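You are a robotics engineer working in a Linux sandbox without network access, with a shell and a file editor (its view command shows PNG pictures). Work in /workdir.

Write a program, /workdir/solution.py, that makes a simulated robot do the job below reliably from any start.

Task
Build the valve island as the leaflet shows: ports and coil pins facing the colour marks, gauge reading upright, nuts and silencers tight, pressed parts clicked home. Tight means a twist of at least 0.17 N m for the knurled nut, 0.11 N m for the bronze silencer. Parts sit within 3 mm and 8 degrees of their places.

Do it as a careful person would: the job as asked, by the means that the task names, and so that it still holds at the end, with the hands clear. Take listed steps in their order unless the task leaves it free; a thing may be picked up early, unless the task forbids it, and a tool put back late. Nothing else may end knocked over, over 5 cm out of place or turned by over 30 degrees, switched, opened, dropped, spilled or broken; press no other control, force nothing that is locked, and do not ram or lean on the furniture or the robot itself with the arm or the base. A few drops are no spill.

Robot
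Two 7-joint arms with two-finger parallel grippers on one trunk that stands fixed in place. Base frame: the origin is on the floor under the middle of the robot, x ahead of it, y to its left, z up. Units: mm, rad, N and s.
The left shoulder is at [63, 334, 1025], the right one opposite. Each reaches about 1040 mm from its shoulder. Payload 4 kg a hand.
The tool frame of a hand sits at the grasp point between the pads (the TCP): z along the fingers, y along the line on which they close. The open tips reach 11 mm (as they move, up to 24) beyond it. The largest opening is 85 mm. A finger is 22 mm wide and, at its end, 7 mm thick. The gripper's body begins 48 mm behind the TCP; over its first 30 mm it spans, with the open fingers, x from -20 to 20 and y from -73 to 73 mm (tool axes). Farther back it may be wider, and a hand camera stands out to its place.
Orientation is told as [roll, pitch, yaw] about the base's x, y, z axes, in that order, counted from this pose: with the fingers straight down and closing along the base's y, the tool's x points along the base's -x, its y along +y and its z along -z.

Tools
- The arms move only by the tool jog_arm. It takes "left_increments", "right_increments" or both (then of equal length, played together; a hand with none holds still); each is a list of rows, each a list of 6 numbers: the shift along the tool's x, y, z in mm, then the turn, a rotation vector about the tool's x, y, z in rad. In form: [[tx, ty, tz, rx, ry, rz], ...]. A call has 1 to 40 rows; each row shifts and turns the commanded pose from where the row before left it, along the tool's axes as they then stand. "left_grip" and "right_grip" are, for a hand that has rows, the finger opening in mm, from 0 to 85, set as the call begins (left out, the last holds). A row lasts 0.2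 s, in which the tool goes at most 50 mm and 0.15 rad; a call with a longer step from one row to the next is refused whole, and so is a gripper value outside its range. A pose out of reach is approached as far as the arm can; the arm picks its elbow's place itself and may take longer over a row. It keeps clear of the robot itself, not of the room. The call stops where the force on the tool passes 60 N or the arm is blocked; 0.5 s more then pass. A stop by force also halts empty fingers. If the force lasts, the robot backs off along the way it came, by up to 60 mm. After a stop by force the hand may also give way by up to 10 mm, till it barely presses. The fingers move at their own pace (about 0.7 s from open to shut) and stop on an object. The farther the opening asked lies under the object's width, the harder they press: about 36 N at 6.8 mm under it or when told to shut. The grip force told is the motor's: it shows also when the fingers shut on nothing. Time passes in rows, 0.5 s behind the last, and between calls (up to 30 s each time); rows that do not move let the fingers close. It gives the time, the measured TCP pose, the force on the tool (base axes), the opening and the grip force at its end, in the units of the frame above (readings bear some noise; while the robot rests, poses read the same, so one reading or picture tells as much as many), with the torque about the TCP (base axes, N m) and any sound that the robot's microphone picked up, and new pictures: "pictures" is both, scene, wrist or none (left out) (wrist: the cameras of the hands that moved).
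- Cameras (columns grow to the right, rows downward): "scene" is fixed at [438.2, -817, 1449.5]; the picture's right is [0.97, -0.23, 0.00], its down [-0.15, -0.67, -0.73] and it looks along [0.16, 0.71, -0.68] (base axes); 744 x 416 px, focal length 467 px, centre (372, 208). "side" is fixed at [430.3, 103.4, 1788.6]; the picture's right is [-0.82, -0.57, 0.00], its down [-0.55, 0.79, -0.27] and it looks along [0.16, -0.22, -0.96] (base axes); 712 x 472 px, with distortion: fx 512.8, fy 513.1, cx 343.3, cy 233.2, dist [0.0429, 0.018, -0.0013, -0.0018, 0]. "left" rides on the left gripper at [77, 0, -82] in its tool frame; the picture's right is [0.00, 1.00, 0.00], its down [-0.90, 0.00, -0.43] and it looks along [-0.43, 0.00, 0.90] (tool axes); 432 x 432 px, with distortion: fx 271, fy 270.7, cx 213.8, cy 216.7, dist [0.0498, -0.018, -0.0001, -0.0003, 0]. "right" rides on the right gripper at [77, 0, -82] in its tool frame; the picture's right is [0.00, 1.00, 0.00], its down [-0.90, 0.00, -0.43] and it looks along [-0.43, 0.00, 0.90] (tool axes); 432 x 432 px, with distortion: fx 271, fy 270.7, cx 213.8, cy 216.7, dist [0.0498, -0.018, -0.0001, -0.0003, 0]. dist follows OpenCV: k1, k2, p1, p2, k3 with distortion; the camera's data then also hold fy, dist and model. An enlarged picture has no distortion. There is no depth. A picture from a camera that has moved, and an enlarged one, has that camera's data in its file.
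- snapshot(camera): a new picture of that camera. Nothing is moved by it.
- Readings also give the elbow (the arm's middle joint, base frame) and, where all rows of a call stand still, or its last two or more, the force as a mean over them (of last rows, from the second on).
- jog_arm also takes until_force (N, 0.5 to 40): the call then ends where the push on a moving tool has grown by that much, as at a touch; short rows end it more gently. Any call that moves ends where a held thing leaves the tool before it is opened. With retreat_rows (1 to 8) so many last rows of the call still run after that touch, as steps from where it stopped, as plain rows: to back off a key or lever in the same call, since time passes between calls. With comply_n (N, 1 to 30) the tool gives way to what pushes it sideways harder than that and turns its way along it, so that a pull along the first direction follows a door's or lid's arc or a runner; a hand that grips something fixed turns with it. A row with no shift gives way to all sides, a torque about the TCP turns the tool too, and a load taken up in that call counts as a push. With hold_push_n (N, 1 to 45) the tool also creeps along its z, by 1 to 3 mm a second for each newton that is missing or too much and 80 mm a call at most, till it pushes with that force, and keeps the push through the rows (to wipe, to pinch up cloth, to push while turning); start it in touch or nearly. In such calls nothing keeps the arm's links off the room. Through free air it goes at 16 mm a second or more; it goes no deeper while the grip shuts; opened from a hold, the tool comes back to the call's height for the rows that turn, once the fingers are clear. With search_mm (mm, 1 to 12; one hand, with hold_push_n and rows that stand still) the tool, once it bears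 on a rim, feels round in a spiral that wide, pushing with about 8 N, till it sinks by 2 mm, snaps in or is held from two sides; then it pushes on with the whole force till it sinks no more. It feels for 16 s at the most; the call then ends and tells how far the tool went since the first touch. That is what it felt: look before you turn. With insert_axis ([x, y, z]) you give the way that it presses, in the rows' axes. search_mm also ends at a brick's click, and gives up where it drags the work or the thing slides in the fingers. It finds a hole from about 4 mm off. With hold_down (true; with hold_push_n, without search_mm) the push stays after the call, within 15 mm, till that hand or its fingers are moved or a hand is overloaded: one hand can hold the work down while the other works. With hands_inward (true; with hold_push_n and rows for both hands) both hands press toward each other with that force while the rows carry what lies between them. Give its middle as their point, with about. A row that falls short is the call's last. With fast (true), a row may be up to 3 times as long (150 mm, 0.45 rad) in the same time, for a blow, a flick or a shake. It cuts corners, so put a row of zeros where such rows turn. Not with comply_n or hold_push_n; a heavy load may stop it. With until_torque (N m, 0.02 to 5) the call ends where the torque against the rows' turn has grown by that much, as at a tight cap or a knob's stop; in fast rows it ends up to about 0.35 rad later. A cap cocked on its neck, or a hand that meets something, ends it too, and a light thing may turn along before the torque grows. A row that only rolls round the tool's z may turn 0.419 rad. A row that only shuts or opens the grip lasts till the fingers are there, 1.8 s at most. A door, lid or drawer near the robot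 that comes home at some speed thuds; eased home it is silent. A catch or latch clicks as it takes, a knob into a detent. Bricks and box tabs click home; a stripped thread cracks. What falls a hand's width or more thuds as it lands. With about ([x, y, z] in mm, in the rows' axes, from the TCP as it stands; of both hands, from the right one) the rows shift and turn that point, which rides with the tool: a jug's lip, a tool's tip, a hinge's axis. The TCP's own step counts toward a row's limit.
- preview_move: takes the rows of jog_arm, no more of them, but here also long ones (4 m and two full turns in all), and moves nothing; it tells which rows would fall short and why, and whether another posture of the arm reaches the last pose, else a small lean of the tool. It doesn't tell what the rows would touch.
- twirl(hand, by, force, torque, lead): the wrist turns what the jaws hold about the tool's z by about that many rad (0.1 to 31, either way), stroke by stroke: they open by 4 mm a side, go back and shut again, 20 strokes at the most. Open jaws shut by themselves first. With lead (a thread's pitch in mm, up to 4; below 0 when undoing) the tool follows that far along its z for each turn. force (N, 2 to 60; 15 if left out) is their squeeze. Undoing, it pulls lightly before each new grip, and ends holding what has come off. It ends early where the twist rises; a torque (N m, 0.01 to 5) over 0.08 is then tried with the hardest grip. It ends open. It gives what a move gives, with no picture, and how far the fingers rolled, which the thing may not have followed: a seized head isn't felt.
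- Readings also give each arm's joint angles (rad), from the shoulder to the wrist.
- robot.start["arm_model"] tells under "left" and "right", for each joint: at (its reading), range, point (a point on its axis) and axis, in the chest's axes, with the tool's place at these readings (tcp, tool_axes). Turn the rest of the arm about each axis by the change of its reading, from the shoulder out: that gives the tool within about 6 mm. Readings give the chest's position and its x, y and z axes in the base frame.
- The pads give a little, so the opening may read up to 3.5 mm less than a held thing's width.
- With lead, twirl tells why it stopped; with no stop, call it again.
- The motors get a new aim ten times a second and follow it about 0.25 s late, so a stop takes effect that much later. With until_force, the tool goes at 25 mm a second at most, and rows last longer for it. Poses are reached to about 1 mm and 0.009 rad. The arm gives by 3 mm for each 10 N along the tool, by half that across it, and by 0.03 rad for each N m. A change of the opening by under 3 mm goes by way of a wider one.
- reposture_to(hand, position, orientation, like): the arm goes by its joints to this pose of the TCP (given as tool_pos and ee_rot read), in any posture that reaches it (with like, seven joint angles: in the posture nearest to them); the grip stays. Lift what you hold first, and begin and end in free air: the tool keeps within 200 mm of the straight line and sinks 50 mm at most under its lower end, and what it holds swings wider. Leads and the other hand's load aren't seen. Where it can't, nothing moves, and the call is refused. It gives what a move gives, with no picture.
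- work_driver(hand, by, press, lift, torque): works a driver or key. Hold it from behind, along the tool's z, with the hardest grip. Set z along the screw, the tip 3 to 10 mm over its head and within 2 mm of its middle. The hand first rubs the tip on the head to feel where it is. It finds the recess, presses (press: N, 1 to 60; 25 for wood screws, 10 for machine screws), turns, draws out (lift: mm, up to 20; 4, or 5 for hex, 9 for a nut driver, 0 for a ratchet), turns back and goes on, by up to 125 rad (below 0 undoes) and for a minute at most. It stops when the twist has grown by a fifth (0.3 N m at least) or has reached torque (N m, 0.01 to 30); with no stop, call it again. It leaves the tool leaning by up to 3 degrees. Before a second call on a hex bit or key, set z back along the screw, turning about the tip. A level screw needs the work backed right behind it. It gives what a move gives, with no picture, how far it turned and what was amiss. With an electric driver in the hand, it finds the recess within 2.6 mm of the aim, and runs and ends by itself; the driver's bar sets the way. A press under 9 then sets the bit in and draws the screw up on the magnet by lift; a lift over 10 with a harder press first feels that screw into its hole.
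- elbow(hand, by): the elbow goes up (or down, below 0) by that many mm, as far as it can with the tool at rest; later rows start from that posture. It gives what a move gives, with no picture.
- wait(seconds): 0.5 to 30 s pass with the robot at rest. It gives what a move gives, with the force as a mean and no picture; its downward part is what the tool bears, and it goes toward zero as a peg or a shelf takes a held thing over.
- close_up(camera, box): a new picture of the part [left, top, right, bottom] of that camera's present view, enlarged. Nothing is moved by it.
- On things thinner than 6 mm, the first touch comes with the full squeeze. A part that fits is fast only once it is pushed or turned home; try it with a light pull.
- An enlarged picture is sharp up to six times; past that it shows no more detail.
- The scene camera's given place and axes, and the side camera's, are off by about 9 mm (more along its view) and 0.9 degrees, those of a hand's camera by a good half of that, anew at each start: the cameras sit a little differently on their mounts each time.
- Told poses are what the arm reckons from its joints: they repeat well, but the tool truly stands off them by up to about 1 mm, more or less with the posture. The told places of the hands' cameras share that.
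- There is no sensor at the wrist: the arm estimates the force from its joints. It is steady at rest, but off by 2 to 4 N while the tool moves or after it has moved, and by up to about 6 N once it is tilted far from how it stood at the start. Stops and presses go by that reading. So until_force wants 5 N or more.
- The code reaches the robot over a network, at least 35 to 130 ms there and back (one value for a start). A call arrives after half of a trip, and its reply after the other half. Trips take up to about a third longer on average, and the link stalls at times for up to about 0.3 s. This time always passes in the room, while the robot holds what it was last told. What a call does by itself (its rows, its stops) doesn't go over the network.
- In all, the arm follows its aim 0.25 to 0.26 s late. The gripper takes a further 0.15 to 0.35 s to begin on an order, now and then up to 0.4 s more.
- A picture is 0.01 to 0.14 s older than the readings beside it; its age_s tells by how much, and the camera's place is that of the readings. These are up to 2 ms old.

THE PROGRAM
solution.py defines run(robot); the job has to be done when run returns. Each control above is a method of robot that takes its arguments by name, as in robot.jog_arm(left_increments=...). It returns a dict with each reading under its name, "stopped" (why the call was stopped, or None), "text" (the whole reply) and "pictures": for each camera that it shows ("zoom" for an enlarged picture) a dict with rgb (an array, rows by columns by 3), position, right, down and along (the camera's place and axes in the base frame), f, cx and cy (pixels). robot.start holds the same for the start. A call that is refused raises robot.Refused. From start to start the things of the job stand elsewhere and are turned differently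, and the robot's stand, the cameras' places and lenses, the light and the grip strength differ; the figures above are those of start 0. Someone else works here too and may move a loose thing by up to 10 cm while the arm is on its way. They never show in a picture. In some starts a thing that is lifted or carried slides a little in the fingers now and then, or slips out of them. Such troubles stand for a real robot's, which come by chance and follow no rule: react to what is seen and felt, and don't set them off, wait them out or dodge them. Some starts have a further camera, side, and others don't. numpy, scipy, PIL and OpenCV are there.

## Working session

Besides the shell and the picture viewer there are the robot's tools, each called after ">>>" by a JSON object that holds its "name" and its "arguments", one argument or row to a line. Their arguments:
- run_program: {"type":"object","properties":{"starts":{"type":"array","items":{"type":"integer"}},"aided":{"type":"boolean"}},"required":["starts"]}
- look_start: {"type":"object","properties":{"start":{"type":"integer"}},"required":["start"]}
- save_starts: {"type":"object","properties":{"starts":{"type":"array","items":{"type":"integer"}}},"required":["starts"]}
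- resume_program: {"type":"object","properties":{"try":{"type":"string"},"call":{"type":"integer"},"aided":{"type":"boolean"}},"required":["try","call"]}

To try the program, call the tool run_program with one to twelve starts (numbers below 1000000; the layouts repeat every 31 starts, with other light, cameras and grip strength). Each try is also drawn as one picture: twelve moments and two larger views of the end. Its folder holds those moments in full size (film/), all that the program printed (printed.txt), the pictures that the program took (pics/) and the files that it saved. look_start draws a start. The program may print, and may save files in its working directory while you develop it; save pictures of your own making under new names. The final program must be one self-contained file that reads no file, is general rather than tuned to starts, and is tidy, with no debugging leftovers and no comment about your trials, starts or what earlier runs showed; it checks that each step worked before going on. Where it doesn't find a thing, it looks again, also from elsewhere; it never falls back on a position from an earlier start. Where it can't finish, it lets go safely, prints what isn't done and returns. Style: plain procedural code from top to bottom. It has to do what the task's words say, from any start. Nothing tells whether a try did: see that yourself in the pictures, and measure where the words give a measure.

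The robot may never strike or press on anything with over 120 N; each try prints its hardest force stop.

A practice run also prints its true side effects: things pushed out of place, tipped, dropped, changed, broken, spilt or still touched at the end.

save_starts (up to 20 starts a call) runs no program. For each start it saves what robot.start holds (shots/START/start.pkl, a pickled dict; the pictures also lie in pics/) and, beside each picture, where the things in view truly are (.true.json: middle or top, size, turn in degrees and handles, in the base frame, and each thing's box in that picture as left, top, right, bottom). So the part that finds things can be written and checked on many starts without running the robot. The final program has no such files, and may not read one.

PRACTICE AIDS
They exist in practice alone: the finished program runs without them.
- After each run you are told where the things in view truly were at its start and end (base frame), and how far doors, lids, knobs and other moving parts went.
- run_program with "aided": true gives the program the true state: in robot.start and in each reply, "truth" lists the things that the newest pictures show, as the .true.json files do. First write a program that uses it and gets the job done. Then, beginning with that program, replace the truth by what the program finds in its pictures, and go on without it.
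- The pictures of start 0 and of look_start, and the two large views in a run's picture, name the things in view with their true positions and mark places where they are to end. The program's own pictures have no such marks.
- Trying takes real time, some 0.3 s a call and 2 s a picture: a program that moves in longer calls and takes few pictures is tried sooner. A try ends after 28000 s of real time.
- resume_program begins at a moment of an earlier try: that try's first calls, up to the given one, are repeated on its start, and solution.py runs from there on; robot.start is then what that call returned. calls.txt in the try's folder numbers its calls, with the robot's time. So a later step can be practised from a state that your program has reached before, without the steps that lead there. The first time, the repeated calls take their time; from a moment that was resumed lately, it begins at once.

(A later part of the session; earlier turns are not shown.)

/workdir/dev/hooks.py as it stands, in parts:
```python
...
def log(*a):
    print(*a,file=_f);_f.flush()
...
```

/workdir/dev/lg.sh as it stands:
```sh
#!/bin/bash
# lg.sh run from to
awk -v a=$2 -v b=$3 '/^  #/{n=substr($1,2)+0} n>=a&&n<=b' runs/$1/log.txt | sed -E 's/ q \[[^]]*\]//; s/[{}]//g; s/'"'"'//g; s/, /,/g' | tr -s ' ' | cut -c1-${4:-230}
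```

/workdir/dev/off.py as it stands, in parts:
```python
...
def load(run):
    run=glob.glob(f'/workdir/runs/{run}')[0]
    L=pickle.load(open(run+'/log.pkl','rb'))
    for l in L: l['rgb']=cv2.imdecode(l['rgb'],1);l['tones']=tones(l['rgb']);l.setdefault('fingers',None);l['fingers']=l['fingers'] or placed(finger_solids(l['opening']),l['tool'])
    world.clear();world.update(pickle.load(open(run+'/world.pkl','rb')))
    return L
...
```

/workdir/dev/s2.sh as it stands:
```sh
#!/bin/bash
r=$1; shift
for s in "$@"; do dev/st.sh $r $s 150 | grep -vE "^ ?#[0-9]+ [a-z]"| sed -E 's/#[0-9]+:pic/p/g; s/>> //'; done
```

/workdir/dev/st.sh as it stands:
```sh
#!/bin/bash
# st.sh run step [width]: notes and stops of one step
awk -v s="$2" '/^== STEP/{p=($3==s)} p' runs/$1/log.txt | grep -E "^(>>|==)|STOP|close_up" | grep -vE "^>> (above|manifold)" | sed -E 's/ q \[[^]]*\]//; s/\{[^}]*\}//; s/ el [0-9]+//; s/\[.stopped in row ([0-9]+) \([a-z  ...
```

```bash
cd /workdir && for r in 014_start2 014_start3 014_start10 014_start15; do awk '/^== STEP/{p=($3==16)} p' runs/$r/log.txt | grep -E "press_home" | sed -E 's/ q \[[^]]*\]//; s/[{}]//g; s/'"'"'//g; s/, /,/g' | cut -c1-200 | head -5; echo; done; grep -E "^  #(516|522) " runs/016_start38/log.txt | cut -c1-600; python3 - <<'E'
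import pickle
L=pickle.load(open('/workdir/runs/016_start38/log.pkl','rb'))
print(type(L), len(L)); 
print(L.keys() if isinstance(L,dict) else (L[0].keys() if isinstance(L[0],dict) else L[0]))
E
sed -n 515,524p runs/016_start38/calls.txt | cut -c1-300
```

```text
  #492 fit_load/press_home/feel_way right: 9,until_force: 18 t 931.7 [634.6,-145.7,814.2] -0/10 F [1.5,0.3,-0.4] M 0.47 w 22.8 38.5 el 1249 STOP [heard: snap,"stopped in row 9 (right hand): the force 

  #480 fit_load/press_home/feel_way right: 9,until_force: 18 t 908.4 [637.0,-144.1,812.7] 0/10 F [-4.7,-3.8,21.9] M 0.08 w 22.8 25.4 el 1265  [heard: snap]
  #481 fit_load/press_home/ease_off right: 3 t 909.6 [637.0,-144.1,812.7] 0/10 F [-1.8,-2.2,13.4] M 0.06 w 22.8 26.1 el 1265  

  #482 fit_load/press_home/feel_way right: 9,until_force: 18 t 929.6 [635.1,-245.9,813.5] 0/11 F [-5.0,3.4,22.0] M 0.01 w 22.8 35.1 el 1283  [heard: snap]
  #483 fit_load/press_home/ease_off right: 4 t 931.0 [635.2,-245.9,813.5] 0/11 F [-2.0,4.4,13.4] M 0.04 w 22.8 34.3 el 1283  

  #509 fit_load/press_home/feel_way right: 9,until_force: 18 t 978.6 [569.6,-145.7,809.0] 180/-53 F [-1.8,-1.1,12.5] M -0.23 w 22.4 23.8 el 1179  [heard: snap]
  #510 fit_load/press_home/ease_off right: 3 t 979.8 [569.8,-145.7,809.1] 180/-53 F [0.8,0.3,4.9] M -0.27 w 22.4 23.9 el 1181  

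  #516 fit_load/press_home/feel_way {'right': 9, 'until_force': 22} t 951.0 [680.1, -255.4, 809.6] 50/51 F [-4.0, -0.1, 13.2] M 0.1 w 22.8 21.6 q [-0.9  1.4 -1.2  1.7  1.2  0.3  0.3] el 1120  
  #522 fit_load/press_home/feel_way {'right': 19, 'until_force': 30} t 963.9 [696.8, -243.9, 843.3] 30/9 F [-0.5, -1.2, 15.0] M 0.2 w 0.0 12.2 q [-0.3  1.1 -1.   1.2  0.9  1.2 -0.1] el 1224  
<class 'list'> 133
dict_keys(['rgb', 'f', 'centre', 'told', 'camera', 'tool', 'hand', 'call', 'tag', 'truth', 'opening', 'state'])
515 948.6 s jog_arm
516 951.0 s jog_arm
517 952.2 s jog_arm
518 953.9 s jog_arm
519 955.1 s jog_arm
520 956.6 s jog_arm
521 959.5 s jog_arm
522 963.9 s jog_arm
523 965.3 s jog_arm
524 965.6 s preview_move
```

```bash
cd /workdir && dev/lg.sh 016_start42 370 400 200 | cut -c1-190; echo; dev/lg.sh 016_start40 338 348 200
```

```text
 #370 fetch/pick_up/set_fingers right: 1,right_grip: 0.0 t 751.4 [782.6,-500.7,769.9] -10/20 F [-2.2,1.9,0.7] M 0.16 w 24.6 44.3 el 1181 
 #371 carry/travel/move right: 17 t 755.5 [663.7,-100.7,892.0] 60/20 F [-2.1,-0.9,-1.1] M 0.11 w 24.6 44.2 el 1237 
 #372 fit_load/lead_in close_up pic80
>> in hand nut 0.66 [0.28 0.33 0.01] [-0. 0.12 0. ]
>> manifold 0.46 0.83 [ 0.16 0.04 -0.04]
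 #373 fit_load/lead_in/move right: 3 t 757.5 [673.9,-84.5,880.5] 60/20 F [-2.0,0.2,-0.6] M -0.07 w 24.6 45.0 el 1226 
>> above [ 0.16 -0.27 16.84 0. -0.01 -0. ]
 #374 fit_load/lead_in/feel_way right: 8,until_force: 6 t 759.4 [673.7,-84.1,871.4] 60/20 F [-0.7,0.1,0.9] M 0.16 w 24.6 44.9 el 1224 STOP ["stopped in row 6 (right hand): the force on the t
>> touch [-0.04 0.13 7.74 0. -0.01 -0. ]
 #375 fit_load/screw_home right: 6 t 761.2 [671.8,-81.9,871.3] 20/20 F [-0.6,0.2,-1.2] M 0.08 w 24.6 44.7 el 1284 
 #376 screw_home/let_go/set_fingers right: 1,right_grip: 33.0 t 762.4 [671.8,-81.9,871.4] 20/20 F [-0.5,0.8,-0.8] M -0.02 w 33.1 0.0 el 1284 
 #377 screw_home/let_go/move right: 2 t 763.4 [671.3,-81.8,901.8] 20/20 F [-1.8,-0.8,-1.0] M 0.04 w 33.1 0.2 el 1296 
 #378 fit_load/screw_home/move right: 9 t 765.9 [671.1,-86.0,862.7] 50/25 F [-2.1,-0.4,0.1] M 0.07 w 33.1 0.1 el 1243 
 #379 screw_home/roll_down/move right: 2 t 766.9 [672.2,-85.7,862.9] 50/25 F [-3.1,0.5,-0.7] M -0.05 w 33.1 0.0 el 1244 
 #380 fit_load/screw_home/roll_down right: 40,right_grip: 26.5 t 775.9 [680.1,-77.5,862.8] 50/25 F [-3.9,0.6,-0.9] M 0.23 w 26.9 1.1 el 1237 
 #381 fit_load/screw_home/roll_down right: 40,right_grip: 26.5 t 784.5 [680.6,-77.6,862.9] 50/25 F [-6.3,1.2,0.2] M -0.13 w 26.9 1.2 el 1237 
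 #382 fit_load/screw_home/roll_down right: 32,right_grip: 26.5 t 791.5 [670.8,-85.9,863.0] 50/25 F [-2.3,-0.4,-0.8] M -0.15 w 26.5 0.0 el 1244 [heard: pop]
 #383 screw_home/roll_down/set_fingers right: 1,right_grip: 33.0 t 792.8 [670.9,-85.2,863.4] 50/25 F [-2.8,-0.2,-0.3] M -0.2 w 33.1 0.0 el 1244 
 #384 screw_home/tighten_once/move right: 8 t 795.0 [675.3,-86.7,861.8] 86/25 F [-1.6,0.2,0.0] M 0.0 w 33.1 0.0 el 1159 
 #385 screw_home/tighten_once/set_fingers right: 1,right_grip: 0.0 t 796.2 [675.3,-86.8,862.1] 86/25 F [-0.7,-0.7,-0.7] M 0.08 w 25.0 44.7 el 1160 
 #386 fit_load/screw_home/tighten_once right: 2 t 797.2 [674.8,-86.6,862.0] 81/25 F [-1.3,-0.3,-1.2] M 0.17 w 25.0 45.2 el 1170 
 #387 fit_load/screw_home/tighten_once right: 2 t 798.4 [674.2,-85.8,861.9] 75/25 F [-0.7,-0.2,-0.1] M 0.05 w 25.0 44.7 el 1184 
 #388 fit_load/screw_home/tighten_once right: 2 t 799.4 [673.6,-86.2,861.8] 68/25 F [-0.2,1.0,-0.5] M 0.0 w 25.0 45.2 el 1200 
 #389 fit_load/screw_home/tighten_once right: 2 t 800.5 [672.8,-86.0,862.0] 62/25 F [-2.1,0.6,-1.7] M 0.08 w 24.2 44.9 el 1215 
 #390 fit_load/screw_home/tighten_once right: 2 t 801.5 [672.7,-86.4,861.9] 56/25 F [-2.0,-0.4,-0.1] M 0.11 w 23.0 44.7 el 1227 
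 #391 fit_load/screw_home/tighten_once right: 2 t 802.5 [672.3,-85.2,862.0] 51/25 F [-0.6,-0.9,0.0] M 0.46 w 23.0 44.7 el 1241 
 #392 fit_load/screw_home/tighten_once right: 2 t 803.5 [672.0,-84.7,862.0] 45/25 F [0.9,0.3,-0.9] M 0.46 w 23.0 44.6 el 1256 
 #393 fit_load/screw_home/tighten_once right: 2 t 805.2 [671.7,-84.2,862.0] 39/25 F [1.5,0.2,-2.5] M 0.43 w 23.8 44.8 el 1270 
>> climb 23.0 23.8
 #394 screw_home/tighten_once/set_fingers right: 1,right_grip: 33.0 t 807.2 [671.3,-84.4,861.9] 38/25 F [-1.6,0.0,-0.6] M 0.06 w 33.1 0.0 el 1272 
>> twist 0.38
 #395 fit_load/screw_home/move right: 3 t 808.5 [671.0,-84.4,912.4] 38/25 F [-2.1,0.5,-1.3] M 0.14 w 33.1 0.1 el 1288 
 #396 look_at/can_reach/in_reach preview_move [every row is in reach]
 #397 look_at/travel/move right: 2,right_grip: 85.0 t 810.4 [644.8,-104.7,912.4] 38/30 F [-2.7,0.1,-0.7] M 0.11 w 85.0 0.1 el 1309 
 #398 fit_load/look_at close_up pic81
>> sits nut 0.74 [ 0.53 -0.32 0.4 ] [-0.11 0.04 0. ]
== STEP 13 silencer call 398 t 810.4 real 1868 parts 17
 #399 look_at/can_reach/in_reach preview_move [every row is in reach]
 #400 look_at/travel/move right: 8,right_grip: 85.0 t 819.5 [439.9,-216.4,860.7] 70/30 F [-0.5,0.0,-1.9] M 0.01 w 85.0 0.1 el 1265 

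 #338 fit_load/screw_home right: 6 t 660.7 [621.7,21.2,870.3] 30/20 F [0.6,1.2,0.5] M 0.34 w 23.2 30.2 el 1243 
 #339 screw_home/let_go/set_fingers right: 1,right_grip: 33.0 t 661.9 [622.1,20.5,870.4] 30/20 F [1.7,-0.5,-1.7] M 0.24 w 33.1 0.1 el 1244 
 #340 screw_home/let_go/move right: 2 t 662.9 [622.0,20.9,900.9] 30/20 F [1.7,-1.3,-0.2] M 0.18 w 33.1 0.0 el 1258 
 #341 fit_load/screw_home/move right: 9 t 665.3 [621.3,17.0,863.2] 60/25 F [2.0,1.0,-0.8] M 0.16 w 33.1 0.0 el 1197 
 #342 screw_home/roll_down/move right: 2 t 666.3 [621.7,16.5,863.3] 60/25 F [-0.4,-0.3,-0.8] M 0.03 w 33.1 0.1 el 1199 
 #343 fit_load/screw_home/roll_down right: 40,right_grip: 26.5 t 675.3 [629.5,26.8,863.3] 60/25 F [-1.4,0.4,-1.1] M 0.15 w 27.0 1.4 el 1196 
 #344 fit_load/screw_home/roll_down right: 40,right_grip: 26.5 t 683.9 [629.3,26.9,863.1] 60/25 F [-2.6,-2.0,-1.7] M 0.28 w 27.0 1.8 el 1197 
 #345 fit_load/screw_home/roll_down right: 32,right_grip: 26.5 t 690.9 [620.8,17.7,862.6] 60/25 F [1.3,-0.1,-1.4] M 0.19 w 26.2 0.0 el 1202 [heard: pop]
 #346 screw_home/roll_down/set_fingers right: 1,right_grip: 33.0 t 692.1 [621.7,18.1,863.4] 60/25 F [1.5,-0.5,-1.2] M 0.31 w 33.1 0.1 el 1202 
 #347 screw_home/tighten_once/move right: 8 t 694.3 [625.7,17.0,862.0] 96/25 F [-0.5,-2.0,-1.2] M 0.25 w 33.1 0.0 el 1131 
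 #348 screw_home/tighten_once/set_fingers right: 1,right_grip: 0.0 t 695.5 [625.8,17.1,863.3] 96/25 F [1.7,0.4,-2.2] M 0.36 w 23.9 29.7 el 1132 
```

```bash
cd /workdir && grep -l "heard: pop" runs/*/log.txt; for r in runs/01[346]_*; do echo -n "$r: "; grep -E "roll_down \{'(right|left)': 32" $r/log.txt | sed -E "s/.*\{'(.)[a-z]*': 32.*\] (-?[0-9]+)\/[0-9]+ F.*/\1\2/" | tr '\n' ' '; echo; done; dev/s2.sh 016_start31 12 | tail -12; grep -n "screw_home/move" runs/016_start31/log.txt | tail -1
```

```text
runs/013_start15/log.txt
runs/016_start40/log.txt
runs/016_start42/log.txt
runs/013_start15: l-10 l-20 l-20 r50 r50 
runs/013_start2: l-10 r30 r30 
runs/013_start3: l-10 l-20 l-20 r30 
runs/013_start5: l-20 l-20 r30 r20 
runs/013_start8: l-20 r30 r20 r20 
runs/013_start9: l-20 l-20 r30 
runs/014_start10: l-50 r40 r40 r50 r40 r50 
runs/014_start14: l-30 r30 r30 r30 r10 r40 
runs/014_start15: l-50 r50 r50 r60 r50 r60 
runs/014_start2: l-40 r40 r40 l-40 r30 r50 
runs/014_start3: l-40 l-50 r40 r40 r20 r50 
runs/014_start7: l-30 l-30 r30 r30 r20 r40 
runs/016_start31: l-20 l-30 r20 
runs/016_start32: l-20 l-20 r20 r20 r10 r20 
runs/016_start35: l-30 r40 r30 
runs/016_start37: l-30 l-30 r30 r30 r20 r40 
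runs/016_start38: l-30 l-30 r30 r30 r20 r40 
runs/016_start39: l-30 r30 r30 r30 r20 
runs/016_start40: l-51 l-60 r60 r59 r50 r60 
runs/016_start42: r40 r40 r40 r50 r40 r50 
runs/016_start43: l-30 l-20 r30 l-30 r20 r20 
runs/016_start44: l-30 l-30 r30 r30 r20 r40 
== STEP 12 nut call 414 t 743.6 real 1745 parts 17
p75 LEG nut left c18.2 w24 o38/38 -80/50>-120/-40 STAGE [582.1 127.43 755. ] tilt180 score0.44
p76 confirm nut 0.59 1.0 [-0.15 0.01 -0. ]
p77 in hand nut 0.56 [-0.17 -0.57 -0.3 ] [-0.01 0.02 -0.07]
p78 LEG nut left c4.1 w24 o38/38 61/-40>-20/50 [601.04 213.11 751.9 ] tilt90 score0.45
p79 confirm nut 0.72 1.0 [ 0.12 0.42 -0. ]
p80 in hand nut 0.81 [ 0.22 -0.16 0.04] [-0. 0.02 -0.02]
touch [-0.3 0.12 8.79 -0. 0. -0. ]
571:  #448 fit_load/screw_home/move {'left': 12} t 821.9 [771.6, -71.0, 898.3] -82/30 F [1.6, -3.1, 0.1] M 0.11 w 33.3 0.1 q [ 0.3  1.4 -1.5  0.   1.   1.4  1. ] el 1105  ['left hand out of reach, approached as far as the arm can: row 8 (row 8: joint 4 at its end (1 is at the shoulder); short by 2.0 mm and 0.07 rad)']
```

```bash
cd /workdir && cat src/60_planning.py
```

```text
# ---------------------------------------------------------------- room to move

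MAP_CORNER = np.array([250.0, -800.0])
MAP_SIZE = (850, 1500)                      # cells of 1 mm
MARGINS = (1, 2, 4, 7, 11, 16)


def draw_heights(heights, solids):
    """Raises a map of heights to the tops of the solids."""
    for body in solids:
        low = np.clip(np.floor(body["corners"][:, :2].min(0) - MAP_CORNER), 0, MAP_SIZE).astype(int)
        high = np.clip(np.ceil(body["corners"][:, :2].max(0) - MAP_CORNER) + 1, 0, MAP_SIZE).astype(int)
        cells = np.dstack(np.mgrid[low[0]:high[0], low[1]:high[1]]) + MAP_CORNER
        upward = body["normals"][:, 2] + 1e-6
        levels = (body["offsets"] - cells @ body["normals"][:, :2].T) / upward
        top, bottom = levels[..., upward > 0].min(2), levels[..., upward < 0].max(2)
        patch = heights[low[0]:high[0], low[1]:high[1]]
        patch[:] = np.maximum(patch, np.where(top > bottom, top, 0))
    return heights


def map_terrain(without=None, parts=None):
    """Maps how high things stand on the bench, once for each margin round them."""
    if "fixed heights" not in world:
        fixed = fixtures() + placed(SCREW_TABS + [WALL], world["bench"]) + placed([LEAFLET_FOOT], world["leaflet"])
        world["fixed heights"] = draw_heights(np.full(MAP_SIZE, BENCH_HEIGHT, np.float32), fixed)
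    parts = [part for part in world["parts"] if part is not without] if parts is None else parts
    heights = draw_heights(world["fixed heights"].copy(), [body for part in parts for body in solids_of(part)])
    layers = []
    for before, margin in zip((0,) + MARGINS, MARGINS):
        heights = cv2.dilate(heights, disc(margin - before))
        layers.append(heights + 1 + 0.4 * margin)
    world["terrain"] = np.array(layers)


def skin(solids, spacing):
    """Points all over bodies that have four corners below and four above."""
    points = []
    for body in solids:
        cube = body["corners"][[0, 1, 3, 2, 4, 5, 7, 6]].reshape(2, 2, 2, 3)
        for axis in range(3):
            first, last = np.moveaxis(cube, axis, 0)
            count = int(np.ceil(norm(last - first, axis=-1).max() / spacing)) + 1
            cube = np.linspace(first, last, count, axis=axis)
        outer = np.pad(np.zeros(np.subtract(cube.shape[:3], 2), bool), 1, constant_values=True)
        points.append(cube[outer])
    return np.vstack(points)


@lru_cache(maxsize=None)
def hand_cloud(opening):
    """Points on the hand in the tool's frame, each with the least margin that it has to keep."""
    fingers = finger_solids(opening)
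    half = len(fingers) // 2
    groups = [skin(fingers[:2] + fingers[half:half + 2], 6), skin(fingers[2:half] + fingers[half + 2:], 10),
              np.vstack([skin(HAND_BOXES, 18), HAND_RINGS])]
    return np.vstack(groups), np.repeat([0, 1, 3], [len(group) for group in groups])


def depth_in_terrain(poses, points, layers):
    """How deep the deepest of the points lies in the terrain, for each pose."""
    spots = points @ poses[:, :3, :3].transpose(0, 2, 1) + poses[:, None, :3, 3]
    cells = np.clip(spots[..., :2] - MAP_CORNER + 0.5, 0, np.subtract(MAP_SIZE, 1)).astype(int)
    return (world["terrain"][layers, cells[..., 0], cells[..., 1]] - spots[..., 2]).max(1)


def crowding(poses, opening):
    """A cost for how little room the hand has at each pose; infinite where it has none."""
    points, layers = hand_cloud(opening)
    costs = np.full(len(poses), np.inf)
    left = np.flatnonzero(depth_in_terrain(poses, points[::9], layers[::9]) < 0)
    for extra, cost in enumerate((5.0, 1.5, 0.0)):
        left = left[depth_in_terrain(poses[left], points, layers + extra) < 0]
        costs[left] = cost
    return costs


def has_room(pose, opening):
    """Whether the hand would keep clear at a pose, but for what the margins can make up for."""
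    return depth_in_terrain(pose[None], *hand_cloud(round(opening)))[0] < 4


def strain(hand, poses, rise=70.0):
    """A cost for how awkward each pose is to reach and to rise from; infinite where out of reach."""
    stretch = np.maximum(*(norm(wrist(poses) + [0, 0, z] - shoulder(hand), axis=-1) for z in (0, rise)))
    turned = abs(wrist_turn(hand, poses))
    crossed = np.maximum(-SIDE[hand] * wrist(poses)[..., 1], 0)
    costs = (np.maximum(stretch - 620, 0) / 60) ** 2 + (turned / 110) ** 4 + (crossed / 120) ** 2
    return np.where((stretch > 300) & (stretch < 712) & (turned < 160) & (crossed < 200), costs, np.inf)


def route(hand, start, end, opening, load=None):
    """Poses that lead the hand, and the points of its load, from start to end over all that is between."""
    points = hand_cloud(round(opening))[0]
    points = points if load is None else np.vstack([points, load])
    front = world["bench"][0, 3] - 40
    options = []
    for stops in ([start, end], [start, *(shift(min(front - pose[0, 3], 0)) @ pose for pose in (start, end)), end]):
        path = np.array(path_through(hand, stops, 10.0, 0.08))
        ends = np.minimum(*(norm(path[:, :2, 3] - pose[:2, 3], axis=1) + 60 * norm(path[:, :3, :3] - pose[:3, :3], axis=(1, 2))
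                            for pose in (start, end)))
        layers = np.clip(ends // 8, 0, 4).astype(int)[:, None]
        height = np.max(path[:, 2, 3] + depth_in_terrain(path, points, layers)) + 15
        raised = [shift(z=max(height - pose[2, 3], 0)) @ pose for pose in stops]
        options.append((max(height, min(start[2, 3], end[2, 3])) + 40 * len(stops), raised + [end]))
    return min(options, key=lambda option: option[0])[1]


def in_reach(hand, poses):
    """Asks the robot whether the tool can go through the poses."""
    for mm in (60.0, 120.0, 250.0, 500.0):
        rows = rows_through(hand, poses, mm, mm / 300)
        if len(rows) <= 40:
            break
    try:
        return "every row is in reach" in command("preview_move", **{hand + "_increments": rows})["text"]
    except world["robot"].Refused:
        return False


# ---------------------------------------------------------------- grasps

def grasps_at(floor, tip_z, headings, width, cost, leans=range(-50, 61, 10)):
    """Ways to hold a part over a spot of the floor that it rests on, each with a cost.

    'floor' and the tool's poses are in the part's frame; 'tip_z' is the fingertips' height over that floor.
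    """
    grasps = []
    for heading in headings:
        axes = floor @ turn("z", heading)
        for lean in leans:
            best = float(np.clip(lean / 5, -5, 5))
            z = max(tip_z, 2.8 + 11 * abs(np.sin(np.radians(lean))))
            for ahead in sorted({best, -1.5 * np.sign(lean), 8.0 * np.sign(lean + 1)}):
                grasps.append({"tool": axes @ aimed([ahead, 0, z], 0, lean) @ shift(z=-fingertip(width)),
                               "axes": axes, "width": width, "firm": cost < 4,
                               "cost": cost + ((lean - 15) / 28) ** 2 + abs(ahead - best) / 4})
    return grasps


def beside(z, radius, side=180):
    """The floor under a part that lies on its side, with the heading 'side' of its own frame pointing up."""
    return turn("z", side) @ shift(z=z) @ turn("y", 90) @ shift(z=-radius)


def overhead(z):
    """The floor under a part that stands on its head."""
    return shift(z=z) @ turn("x", 180)


def symmetries(kind, pose):
    """The turns that leave a part looking as it did."""
    step = 10 if kind in ROUND and not shows_dial(kind, pose) else 180 if kind == "plate" else 360
    return np.array([turn("z", angle) for angle in range(0, 360, step)])


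def stances(kind, pose, wanted=True, wider=0.0, sweep=0):
    """For each hand and wanted grasp of a part at a pose: the least cost, the tool's pose and the opening.

    The fingers open by 'wider' more than usual, and the hand keeps room to turn by 'sweep' degrees.
    """
    grasps = GRASPS[kind]
    tools = pose @ symmetries(kind, pose)[None] @ np.array([grasp["tool"] for grasp in grasps])[:, None]
    widths = np.array([grasp["width"] for grasp in grasps])
    strains = np.array([strain(hand, tools) for hand in HANDS])
    usable = np.isfinite(strains).any(0) & (tools[..., 2, 2] < -0.45) & (abs(tools[..., 2, 1]) < 0.6)
    usable &= np.reshape(wanted, (-1, 1))
    room, openings = np.full(usable.shape, np.inf), np.zeros(usable.shape)
    for width in np.unique(widths):
        chosen = usable & (widths == width)[:, None]
        if chosen.any():
            chosen[chosen] = np.isfinite(crowding(tools[chosen], width + 2))
            choices = np.minimum(width + wider + np.array(list(GAPS)), 85)
            costs = np.full((len(choices), chosen.sum()), np.inf)
            for row, opening, cost in zip(costs, choices, GAPS.values()):
                tight = costs.min(0) > cost
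                row[tight] = cost + crowding(tools[chosen][tight] @ shift(z=fingertip(width) - fingertip(opening)), opening)
            room[chosen], openings[chosen] = costs.min(0), choices[costs.argmin(0)]
    costs = np.max([np.roll(strains + room, step, 2) for step in range(sweep // 10 + 1)], 0)
    rows, best = np.arange(len(grasps)), costs.argmin(2)
    return {"pose": pose, "cost": costs.min(2), "tool": tools[rows, best], "opening": openings[rows, best]}


def leg_costs(kind, first, second):
    return first["cost"] + second["cost"] + second["beyond"] + [grasp["cost"] for grasp in GRASPS[kind]]


def free_spots():
    """The roomiest places in front of the manifold: to the left, in the middle and to the right."""
    taken = world["terrain"][0] > BENCH_HEIGHT + 3
    x, y = np.mgrid[:MAP_SIZE[0], :MAP_SIZE[1]] + MAP_CORNER[:, None, None]
    taken |= x < world["bench"][0, 3] - 240
    room = np.minimum(cv2.distanceTransform(np.uint8(~taken), cv2.DIST_L2, 3), 75)
    spots = []
    for middle in (220, 0, -220):
        cell = np.argmax(room - 0.12 * np.hypot(x - 520, 0.7 * (y - middle)) - 1000 * (room < 48))
        spots.append((x.flat[cell], y.flat[cell]))
    return spots


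def possible(stops):
    """Which grasps either hand can take at one of the stops."""
    return np.isfinite([stop["cost"] for stop in stops]).any((0, 1))


def add_stopovers(kind, upright, sources, targets):
    """Adds places on the bench from where a part can be taken anew, each with the cost of what follows."""
    rests = [rest for rest in attitudes(kind, upright, 30 if upright else 60) if upright or abs(rest[2, 2]) < 0.1]
    if kind == "gauge" and upright:
        rests = [turn("z", heading) for heading in range(0, 360, 60)]
    wanted = possible(sources + targets)
    for spot in free_spots():
        for rest in rests:
            pose = settled(kind, shift(*spot) @ rest @ shift(*-middle_of(kind)), BENCH_HEIGHT)
            stop = stances(kind, pose, wanted)
            stop["beyond"] = REGRASP_COST + min(leg_costs(kind, stop, target).min() for target in targets)
            targets.append(stop)


def best_legs(kind, sources, targets, direct):
    costs = np.array([[leg_costs(kind, source, target) for target in targets] for source in sources])
    costs[int(direct):, 0] = np.inf
    order = np.argsort(costs, axis=None)[:60]
    return [{"cost": costs[s, t, h, g], "hand": HANDS[h], "grasp": GRASPS[kind][g], "last": t == 0,
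             "from": sources[s]["tool"][h, g], "opening": sources[s]["opening"][h, g],
             "to": targets[t]["tool"][h, g], "release": targets[t]["opening"][h, g], "end": targets[t]["pose"]}
            for s, t, h, g in zip(*np.unravel_index(order, costs.shape)) if np.isfinite(costs[s, t, h, g])]


def plan_legs(part, goal, thorough=True, direct=True):
    """Ways to carry a part to its goal, or else to where it can be taken anew; the best first."""
    kind = part["kind"]
    direct = direct and (kind != "gauge" or shows_dial(kind, part["pose"]))
    map_terrain(part)
    sources = [stances(kind, part["pose"])]
    firm = [grasp["firm"] for grasp in GRASPS[kind]]
    targets = [{**stances(kind, goal, firm, sweep=FIRST_TURN * (kind in THREADS)), "beyond": 0.0}]
    legs = best_legs(kind, sources, targets, direct)
    if not thorough or (legs and legs[0]["cost"] < REGRASP_COST + 2):
        return legs
    if sources[0]["cost"].min() > 5:
        # Fingers that close on a part somewhat askew square it up.
        middle = centre_of(part)
        for skew in (-30, -15, 15, 30):
            askew = shift(*middle) @ turn("z", skew) @ shift(*-middle) @ part["pose"]
            source = stances(kind, askew, wider=0.55 * abs(skew))
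            sources.append({**source, "cost": source["cost"] + abs(skew) / 4})
    for upright in (True, False):
        if possible(sources).any() and (upright or not legs):
            add_stopovers(kind, upright, sources, targets)
            legs = best_legs(kind, sources, targets, direct)
    return legs


def plan_nudges(part):
    """Ways to push a part that can't be gripped to where it can, with shut fingers; the best first."""
    corners, middle = corners_of(solids_of(part)), centre_of(part)
    choices = [(turn("z", toward) @ turn("y", lean) @ turn("z", square - toward), lean, aside)
               for lean in (0, 10, 20, 30, 45) for toward in range(0, 360 if lean else 1, 30)
               for square in (0, 90, 180, 270) for aside in (0, -6, 6, -11, 11)]
    nudges = []
    for heading in range(0, 360, 15):
        frame = shift(*middle[:2], part["level"]) @ turn("z", heading + heading_of(world["bench"] @ FINGERS_DOWN))
        behind = apply(inv(frame), corners)[:, 0].min() - 14
        nudges.append({"way": frame[:3, 0], "tools": np.array([
            frame @ shift(behind, aside, 4 + lean / 5) @ attitude @ FINGERS_DOWN @ shift(z=-fingertip(0))
            for attitude, lean, aside in choices])})
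    map_terrain()
    for nudge in nudges:
        nudge["costs"] = crowding(nudge["tools"], 0) + [lean / 20 + abs(aside) / 3 for _, lean, aside in choices]
    map_terrain(part)
    plans = []
    for nudge in nudges:
        fits = np.isfinite(nudge["costs"])
        tools, costs = nudge["tools"][fits], nudge["costs"][fits]
        costs = np.array([costs + strain(hand, tools) for hand in HANDS])
        for length in range(20, 301, 20):
            push = shift(*length * nudge["way"])
            if not np.isfinite(costs).any() or depth_in_terrain((shift(z=7) @ push)[None], 0.7 * corners + 0.3 * middle, 0) > 0:
                break
            room = crowding(push @ tools, 0)
            costs = np.maximum(costs, [room + strain(hand, push @ tools) for hand in HANDS])
            after = stances(part["kind"], push @ part["pose"])["cost"].min()
            h, index = np.unravel_index(costs.argmin(), costs.shape)
            plans.append({"cost": costs.min() + after + length / 30, "hand": HANDS[h], "from": tools[index],
                          "to": shift(*5 * nudge["way"]) @ push @ tools[index], "push": push})
            if after < 3:
                break
    return sorted((plan for plan in plans if np.isfinite(plan["cost"])), key=lambda plan: plan["cost"])


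GAPS = {14.0: 0.0, 9.0: 0.7, 5.0: 2.5}        # how much wider than the part the fingers open, and the cost
REGRASP_COST = 6.0
EITHER_WAY = (0, 180)
CROSSWISE = (90, 270)
ALL_ROUND = range(0, 360, 15)
FEW_LEANS = (-20, 0, 20, 40)
VALVE_GRASPS = (grasps_at(shift(-3), 8, EITHER_WAY, 30, 0)
                + grasps_at(shift(8), 40, ALL_ROUND, 9, 3)
                + grasps_at(shift(-4.6), 10, CROSSWISE, 69, 5)
                + grasps_at(shift(-17) @ beside(14, 15, 90), 8, CROSSWISE, 29, 5, FEW_LEANS)
                + grasps_at(shift(-17) @ beside(14, 15, 270), 8, CROSSWISE, 29, 5, FEW_LEANS)
                + grasps_at(beside(14, 30), 35, EITHER_WAY, 30, 5, FEW_LEANS))
GRASPS = {
    **{colour + " valve": VALVE_GRASPS for colour in VALVE_COLOURS},
    "plate": (grasps_at(shift(), 3, [0], 30, 0)
              + grasps_at(shift(), 3, [90], 60, 3.5)
              + grasps_at(shift(y=4), 13, [90], 60, 4, (20, 24, 30))
              + grasps_at(beside(8, 15, 90), 12, CROSSWISE, 16, 4, FEW_LEANS)
              + grasps_at(overhead(16), 3, [90], 60, 4)),
    "coil": (grasps_at(shift(-1), 10, EITHER_WAY, 22, 0)
             + grasps_at(shift(-1), 21, EITHER_WAY, 22, 3)
             + grasps_at(shift(-7), 6, CROSSWISE, 38, 6)
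             + grasps_at(shift(-2) @ beside(15, 11, 90), 6, CROSSWISE, 30, 4)
             + grasps_at(shift(-2) @ beside(15, 11, 270), 6, CROSSWISE, 30, 4)
             + grasps_at(beside(15, 12), 10, EITHER_WAY, 22, 4, FEW_LEANS)
             + grasps_at(overhead(30), 10, EITHER_WAY, 22, 4)),
    "nut": (grasps_at(shift(), 3, [0], 24, 0)
            + grasps_at(shift(), 8.5, [0], 24, 2.5, range(-25, 31, 5))
            + grasps_at(shift(2), 14, [0], 24, 4, (20, 22, 24, 27, 30))
            + grasps_at(beside(9, 12), 6, EITHER_WAY, 24, 4, FEW_LEANS)
            + grasps_at(overhead(15), 3, [0], 24, 4)),
    "silencer": (grasps_at(shift(), 21, [0], 20, 0)
                 + grasps_at(shift(), 35, [0], 19, 4)
                 + grasps_at(beside(29, 10), 6, EITHER_WAY, 20, 3, FEW_LEANS)
                 + grasps_at(beside(21.6, 10), 4, CROSSWISE, 43, 4, [0])),
    "coupling": (grasps_at(shift(), 27, [0], 23, 0)
                 + grasps_at(shift(), 37, [0], 23, 3)
                 + grasps_at(beside(35, 11.5), 7, EITHER_WAY, 23, 3, FEW_LEANS)
                 + grasps_at(beside(26, 11.5), 5, CROSSWISE, 52, 4, [0])),
    "gauge": (grasps_at(shift(), 24, ALL_ROUND, 39.4, 0)
              + grasps_at(beside(31, 19.7), 12, EITHER_WAY, 39.4, 4)
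              + grasps_at(overhead(40), 3, [0], 39.4, 4)),
}
```

```bash
cd /workdir && grep "heard: pop" runs/013_start15/log.txt | cut -c1-200; dev/s2.sh 016_start35 12 | head -8; dev/lg.sh 016_start35 354 362 330; echo; dev/lg.sh 016_start31 257 261 330; echo; dev/s2.sh 016_start42 15 | head; tail -5 runs/016_start42/printed.txt | cut -c1-300
```

```text
  #416 carry/travel/move {'left': 7} t 810.4 [602.6, 127.5, 892.2] -0/20 F [3.1, 1.6, -2.3] M -0.09 w 23.2 23.6 q [-0.   0.7 -0.8  1.6  1.   0.9 -1.2] el 1340  ['heard: pop']
== STEP 12 nut call 397 t 735.9 real 1677 parts 16
p78 p79 p80 p81 p82 p83 p84 p85 p86 p87 p88 p89 p90 #427:pi
 #354 fetch/pick_up close_up pic72
>> confirm nut 0.81 1.0 [ 0.39 -0.32 -0. ]
 #355 fetch/pick_up/feel_way right: 7,until_force: 10 t 661.8 [730.9,-491.9,768.7] 20/30 F [-0.6,0.4,-2.6] M 0.1 w 38.1 0.0 el 1120 
 #356 fetch/pick_up/set_fingers right: 1,right_grip: 0.0 t 663.1 [730.9,-491.8,768.8] 20/30 F [-0.8,0.3,-2.1] M 0.1 w 23.1 35.0 el 1120 
 #357 carry/travel/move right: 17 t 666.0 [718.7,-246.6,895.4] 35/29 F [-0.2,1.0,-3.7] M -0.05 w 0.0 27.5 el 1206 STOP [heard: thud,thud,stopped in row 11 (right hand): the held thing left the tool; the commanded pose is now the measured one]
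 #358 clear_hand/move right: 2 t 666.9 [720.6,-251.9,898.8] 35/29 F [0.2,0.1,-3.7] M 0.01 w 0.0 27.1 el 1208 
 #359 look_at/can_reach/in_reach preview_move [every row is in reach]
 #360 look_at/travel/move right: 7,right_grip: 85.0 t 669.3 [677.2,-247.7,925.0] 7/30 F [-0.1,1.3,-3.2] M -0.06 w 85.3 0.0 el 1300 
 #361 clear_hand/look_at close_up pic73
 #362 look_at/can_reach/in_reach preview_move [every row is in reach]

 #257 fetch/pick_up close_up pic61
>> confirm nut 0.77 1.0 [0.02 0.16 0. ]
 #258 fetch/pick_up/feel_way left: 7,until_force: 10 t 455.3 [595.1,96.6,768.6] -60/30 F [0.8,-0.1,0.2] M 0.02 w 38.1 0.1 el 1193 
 #259 fetch/pick_up/set_fingers left: 1,left_grip: 0.0 t 456.5 [595.0,96.6,768.6] -60/30 F [0.6,-0.4,-0.6] M 0.01 w 24.9 32.6 el 1195 
 #260 carry/travel/move left: 17 t 459.0 [648.2,89.0,886.1] -39/27 F [0.7,0.0,-0.9] M -0.02 w 0.0 26.4 el 1269 STOP [stopped in row 9 (left hand): the held thing left the tool; the commanded pose is now the measured one]
 #261 clear_hand/move left: 2 t 460.0 [647.5,89.5,899.6] -39/27 F [1.5,-0.6,0.1] M -0.02 w 0.0 26.8 el 1275 

== STEP 15 gauge call 462 t 927.6 real 2052 parts 17
p90 LEG gauge right c0.9 w39 o53/53 67/33>-45/10 [ 580.91 -513.04 741.63] tilt24 score0.55
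p91 confirm gauge 0.3 1.0 [-0.64 -1.25 0. ]
p92 LEG gauge right c0.9 w39 o53/53 67/33>-45/10 [ 580.91 -513.04 741.63] tilt24 score0.55
p93 confirm gauge 0.33 1.0 [-0.71 -1.54 0. ]
p94 LEG gauge right c1.1 w39 o53/53 83/34>-30/10 [ 580.91 -513.04 741.63] tilt24 score0.55
p95 confirm gauge 0.29 1.0 [-0.01 -1.44 0. ]
p96 LEG gauge right c1.4 w39 o53/53 53/20>-60/-0 [ 580.91 -513.04 741.63] tilt24 score0.55
p97 confirm gauge 0.35 1.0 [-1.86 0.15 0. ]
p98 LEG gauge right c1.4 w39 o53/53 67/43>-45/20 [ 580.91 -513.04 741.63] tilt24 score0.55
Not done: the gauge could not be fitted; a gauge is not fitted; a coupling is not fitted.
t 1139 real 2411 cpu 283 ['2green valvex2', '8coilx3']
```

```bash
cd /workdir && cat src/70_looking.py; cat dev/hooks.py | head -80
```

```text
# ---------------------------------------------------------------- looking round

def travel(hand, pose, opening=None, load=None):
    """Takes the hand over everything on the bench to a pose, where it is to have an opening."""
    width = min(float(reading(hand, "width")), 85)
    narrow, wide = sorted((width, width if opening is None else opening))
    if wide - narrow < 5 or np.isfinite(crowding(np.array([tool_pose(hand), pose]), round(wide))).all():
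        return move(hand, *route(hand, tool_pose(hand), pose, wide, load), grip=opening)
    set_fingers(hand, narrow)
    there = move(hand, *route(hand, tool_pose(hand), pose, narrow))
    if there and opening > narrow:
        set_fingers(hand, opening)
    return there


def park(hand):
    """Takes a hand to its rest and unwinds its arm there. Tells whether anything had to move."""
    rest = rest_pose(hand)
    away = error_to(hand, rest)[0] > 20
    if away:
        (travel if "terrain" in world else move)(hand, rest)
    wound = abs(reading(hand, "joint angles") - REST_JOINTS).max() > 0.25
    if wound:
        command("reposture_to", hand=hand, position=rest[:3, 3].tolist(), like=REST_JOINTS,
                orientation=Rotation.from_matrix((rest @ turn("y", 180))[:3, :3]).as_euler("xyz").tolist())
    return away or wound


def make_room_for(hand):
    """Parks the other hand, and this one too if its arm has drifted into a cramped posture."""
    park(HANDS[hand == HANDS[0]])
    joints = reading(hand, "joint angles")
    if joints[1] < 0.2 or joints[5] < 0 or abs(joints[2] - REST_JOINTS[2]) > 0.9:
        park(hand)


def can_reach(hand, poses):
    """Whether the empty hand can go through the poses, if need be from its rest."""
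    return in_reach(hand, poses) or (park(hand) and in_reach(hand, poses))


def find_manifold():
    """The manifold's rough pose, looked for from one place after another."""
    for hand, x, y in (("left", 660, -40), ("right", 660, -40), ("left", 560, 100), ("right", 560, -150)):
        make_room_for(hand)
        move(hand, viewpoint([x, y, BENCH_HEIGHT + MANIFOLD_HEIGHT], 330, -20 * SIDE[hand]), grip=85)
        score, pose = spot_manifold(photograph(hand))
        if score > 0.4:
            return pose
    raise RuntimeError("the manifold was not found")


def calibrate(hand, manifold):
    """Finds how the hand's camera sits on its mount. Gives the manifold's pose as this arm reckons it."""
    make_room_for(hand)
    side, pictures = SIDE[hand], []
    for farther in (0, 30):
        for y, distance, heading, lean in ((-50, 200, -20, 27), (40, 180, -65, 30), (0, 270, -35, 35),
                                           (30, 220, -20, 50), (50, 190, 25, 40), (110, 200, -5, 27)):
            move(hand, viewpoint(apply(manifold, [0, y * side, 0]), distance + farther, heading * side, lean), grip=85)
            pictures.append(photograph(hand))
        error, pose, misfit = solve_mount(pictures, manifold)
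        if misfit < 0.7:
            world["mount error"][hand] = error
            return pose
    raise RuntimeError(f"the {hand} hand's camera could not make out the manifold")


def survey_views(hand, variant=0):
    """Pictures of the hand's half of the bench. Each variant looks from other places."""
    make_room_for(hand)
    dx, dy, heading = ((0, 0, 0), (45, -75, 0), (-10, 60, -30))[variant % 3]
    pictures = []
    for x, y in ((30, 120), (-210, 120), (-210, 390), (30, 390)):
        point = apply(world["manifold"][hand], [x + dx, (y + dy) * SIDE[hand] - 40, -MANIFOLD_HEIGHT])
        views = [viewpoint(point, 310, heading * SIDE[hand], lean) for lean in (CAMERA_LEAN, 33, 40)]
        view = next((view for view in views if np.isfinite(strain(hand, view, 0))), views[0])
        if "terrain" in world:
            travel(hand, view, 85)
        else:
            move(hand, view, grip=85)
        pictures.append(photograph(hand))
    return pictures


def read_survey(pictures):
    """Takes stock of the standing parts first, and looks for lying ones while any are lacking."""
    for picture in pictures:
        take_stock(picture, thorough=False)
    for picture in pictures:
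        if any(len(parts_of(kind)) < COUNT[kind] for kind in SOLIDS):
            take_stock(picture)
    map_terrain()


def get_bearings():
    """Finds the manifold, the leaflet and the loose parts."""
    for hand in HANDS:
        park(hand)
    manifold, pictures = find_manifold(), []
    for hand in HANDS:
        manifold = world["manifold"][hand] = calibrate(hand, manifold)
        pictures += survey_views(hand)
    world["bench"] = twist(np.mean([untwist(pose) for pose in world["manifold"].values()], 0))
    world["leaflet"] = find_leaflet(pictures)
    read_survey(pictures)
    for kind in SOLIDS:
        if world["searches"] < 2 and len(parts_of(kind)) < COUNT[kind]:
            search_bench(kind)


def search_bench(kind):
    """Looks the bench over anew, from other places than before, till all parts of a kind are known."""
    world["searches"] += 1
    map_terrain()
    for hand in sorted(HANDS, key=lambda hand: -error_to(hand, rest_pose(hand))[0]):
        if len(parts_of(kind)) < COUNT[kind]:
            read_survey(survey_views(hand, world["searches"]))


def look_at(hand, point, heading, distance=200.0, radius=None, own=None):
    """Brings the camera to where it has a clear view of a point, and takes a picture."""
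    make_room_for(hand)
    map_terrain()
    choices = [(turned, lean, farther) for turned in range(-180, 180, 15) for lean in (10, 20, 30, 40, 50)
               for farther in (0, 50, 100)]
    views = np.array([viewpoint(point, distance + farther, heading + turned, lean) for turned, lean, farther in choices])
    costs = np.array([abs(turned) / 25 + abs(lean - 27) / 12 + farther / 40 for turned, lean, farther in choices])
    costs += 0.5 * strain(hand, views, 0) + 3 * crowding(shift(z=-15) @ views, 85)
    screens = screens_near(point, own)
    targets = point + np.array([[9, 9, 3], [9, -9, 3], [-9, 9, 3], [-9, -9, 3]])
    for index in np.flatnonzero(np.isfinite(costs)):
        costs[index] += 2 * hidden(targets, (views[index] @ CAMERA_MOUNT)[:3, 3], screens).sum()
    for index in np.argsort(costs)[:8]:
        if np.isfinite(costs[index]) and can_reach(hand, [views[index]]):
            travel(hand, views[index], 85)
            break
    return photograph(hand) if radius is None else photograph(hand, point, radius)
import pickle, time, sys, traceback, os
LOG=[];_f=open('log.txt','w');SNAP={}
def log(*a):
    print(*a,file=_f);_f.flush()
np.set_printoptions(suppress=True,precision=2,linewidth=200)
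_command=command;_N=[0];TRUTH=[None];_T0=time.time();EV=[]
def command(name,**k):
    t=time.time();_N[0]+=1;r=_command(name,**k)
    if r.get('truth'): TRUTH[0]=r['truth']
    h=k.get('hand') or ('left' if 'left_increments' in k else 'right')
    ex=[l[:160] for l in r['text'].split('\n') if not l.startswith(('left_','right_','chest','clock')) and 'joints allow' not in l]
    op={a.replace('_increments',''):(len(b) if 'incr' in a else np.round(b,1).tolist()) for a,b in k.items() if a not in('camera','box','hand')}
    fr=[f.name for f in traceback.extract_stack()[-7:-1] if f.name not in ('jog','run','<module>','do_step','main','photograph')][-3:]
    if 'left_tool_pos' in r:
        log(f'  #{_N[0]}','/'.join(fr),op,'t',r['clock'],r[h+'_tool_pos'],hl(tool_pose(h)),'F',r[h+'_contact_force'],'M',r[h+'_moment'][2],'w',r[h+'_width'],r[h+'_finger_force'],'q',np.round(r[h+'_joint angles'],1),'el',round(r[h+'_elbow'][2]),'STOP' if r['stopped'] else '',ex or '')
        if r['stopped'] and 'until_force' not in k and 'search_mm' not in k: EV.append(f"#{_N[0]} {r['stopped'][:50]}")
    else: log(f'  #{_N[0]}','/'.join(fr),name,f'pic{len(LOG)}' if name=='close_up' else ex[:2])
    return r
def hl(T): h=heading_of(T);return f"{h:.0f}/{np.degrees(np.arcsin((turn('z',-h)@T)[0,2])):.0f}"
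def note(*a):
    if a[0]=='leg':
        l,p=a[2:];a=('LEG',a[1],l['hand'],f"c{l['cost']:.1f} w{l['grasp']['width']:.0f} o{l['opening']:.0f}/{l['release']:.0f} {hl(l['from'])}>{hl(l['to'])}",'' if l['last'] else 'STAGE',p['pose'][:3,3],f"tilt{tilt_of(p['pose']):.0f} score{p['score']:.2f}")
        NL[0]+=1
    log('>>',*[round(float(x),2) if isinstance(x,float) else x for x in a])
NL=[0]
_photo=photograph
def state(): return pickle.dumps({k:v for k,v in world.items() if k not in('robot','lens','reading','terrain','fixed heights')})
def photograph(hand,point=None,radius=0.0):
    p=_photo(hand,point,radius)
    q=dict(p,hand=hand,call=_N[0],tag=traceback.extract_stack()[-2].name,truth=TRUTH[0],opening=float(reading(hand,'width')),state=state());q.pop('tones');q.pop('fingers');q['rgb']=cv2.imencode('.png',q['rgb'])[1]
    LOG.append(q);return p
def dump():
    pickle.dump(LOG,open('log.pkl','wb'));pickle.dump(SNAP,open('snap.pkl','wb'))
    open('world.pkl','wb').write(state())
_do_step=do_step
def do_step(kind,place):
    i=STEPS.index((kind,place));SNAP[i]=(_N[0],state(),{h:{k:(np.zeros((432,1)) if k=='rgb' else world['lens'][h][k]) for k in('rgb','f','cx','cy')} for h in HANDS})
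    log(f'== STEP {i} {kind} call {_N[0]} t {world["reading"]["clock"]} real {time.time()-_T0:.0f} parts {len(world["parts"])}')
    if i==STOP_AT[0]: raise RuntimeError('dev stop')
    n=NL[0];_do_step(kind,place)
    if NL[0]-n>1: EV.append(f'{i}{kind}x{NL[0]-n}')
STOP_AT=[99]
_run=run
def run(robot):
    try: _run(robot)
    finally: dump();print(f't {world["reading"]["clock"]:.0f} real {time.time()-_T0:.0f} cpu {time.process_time():.0f}',EV)
```

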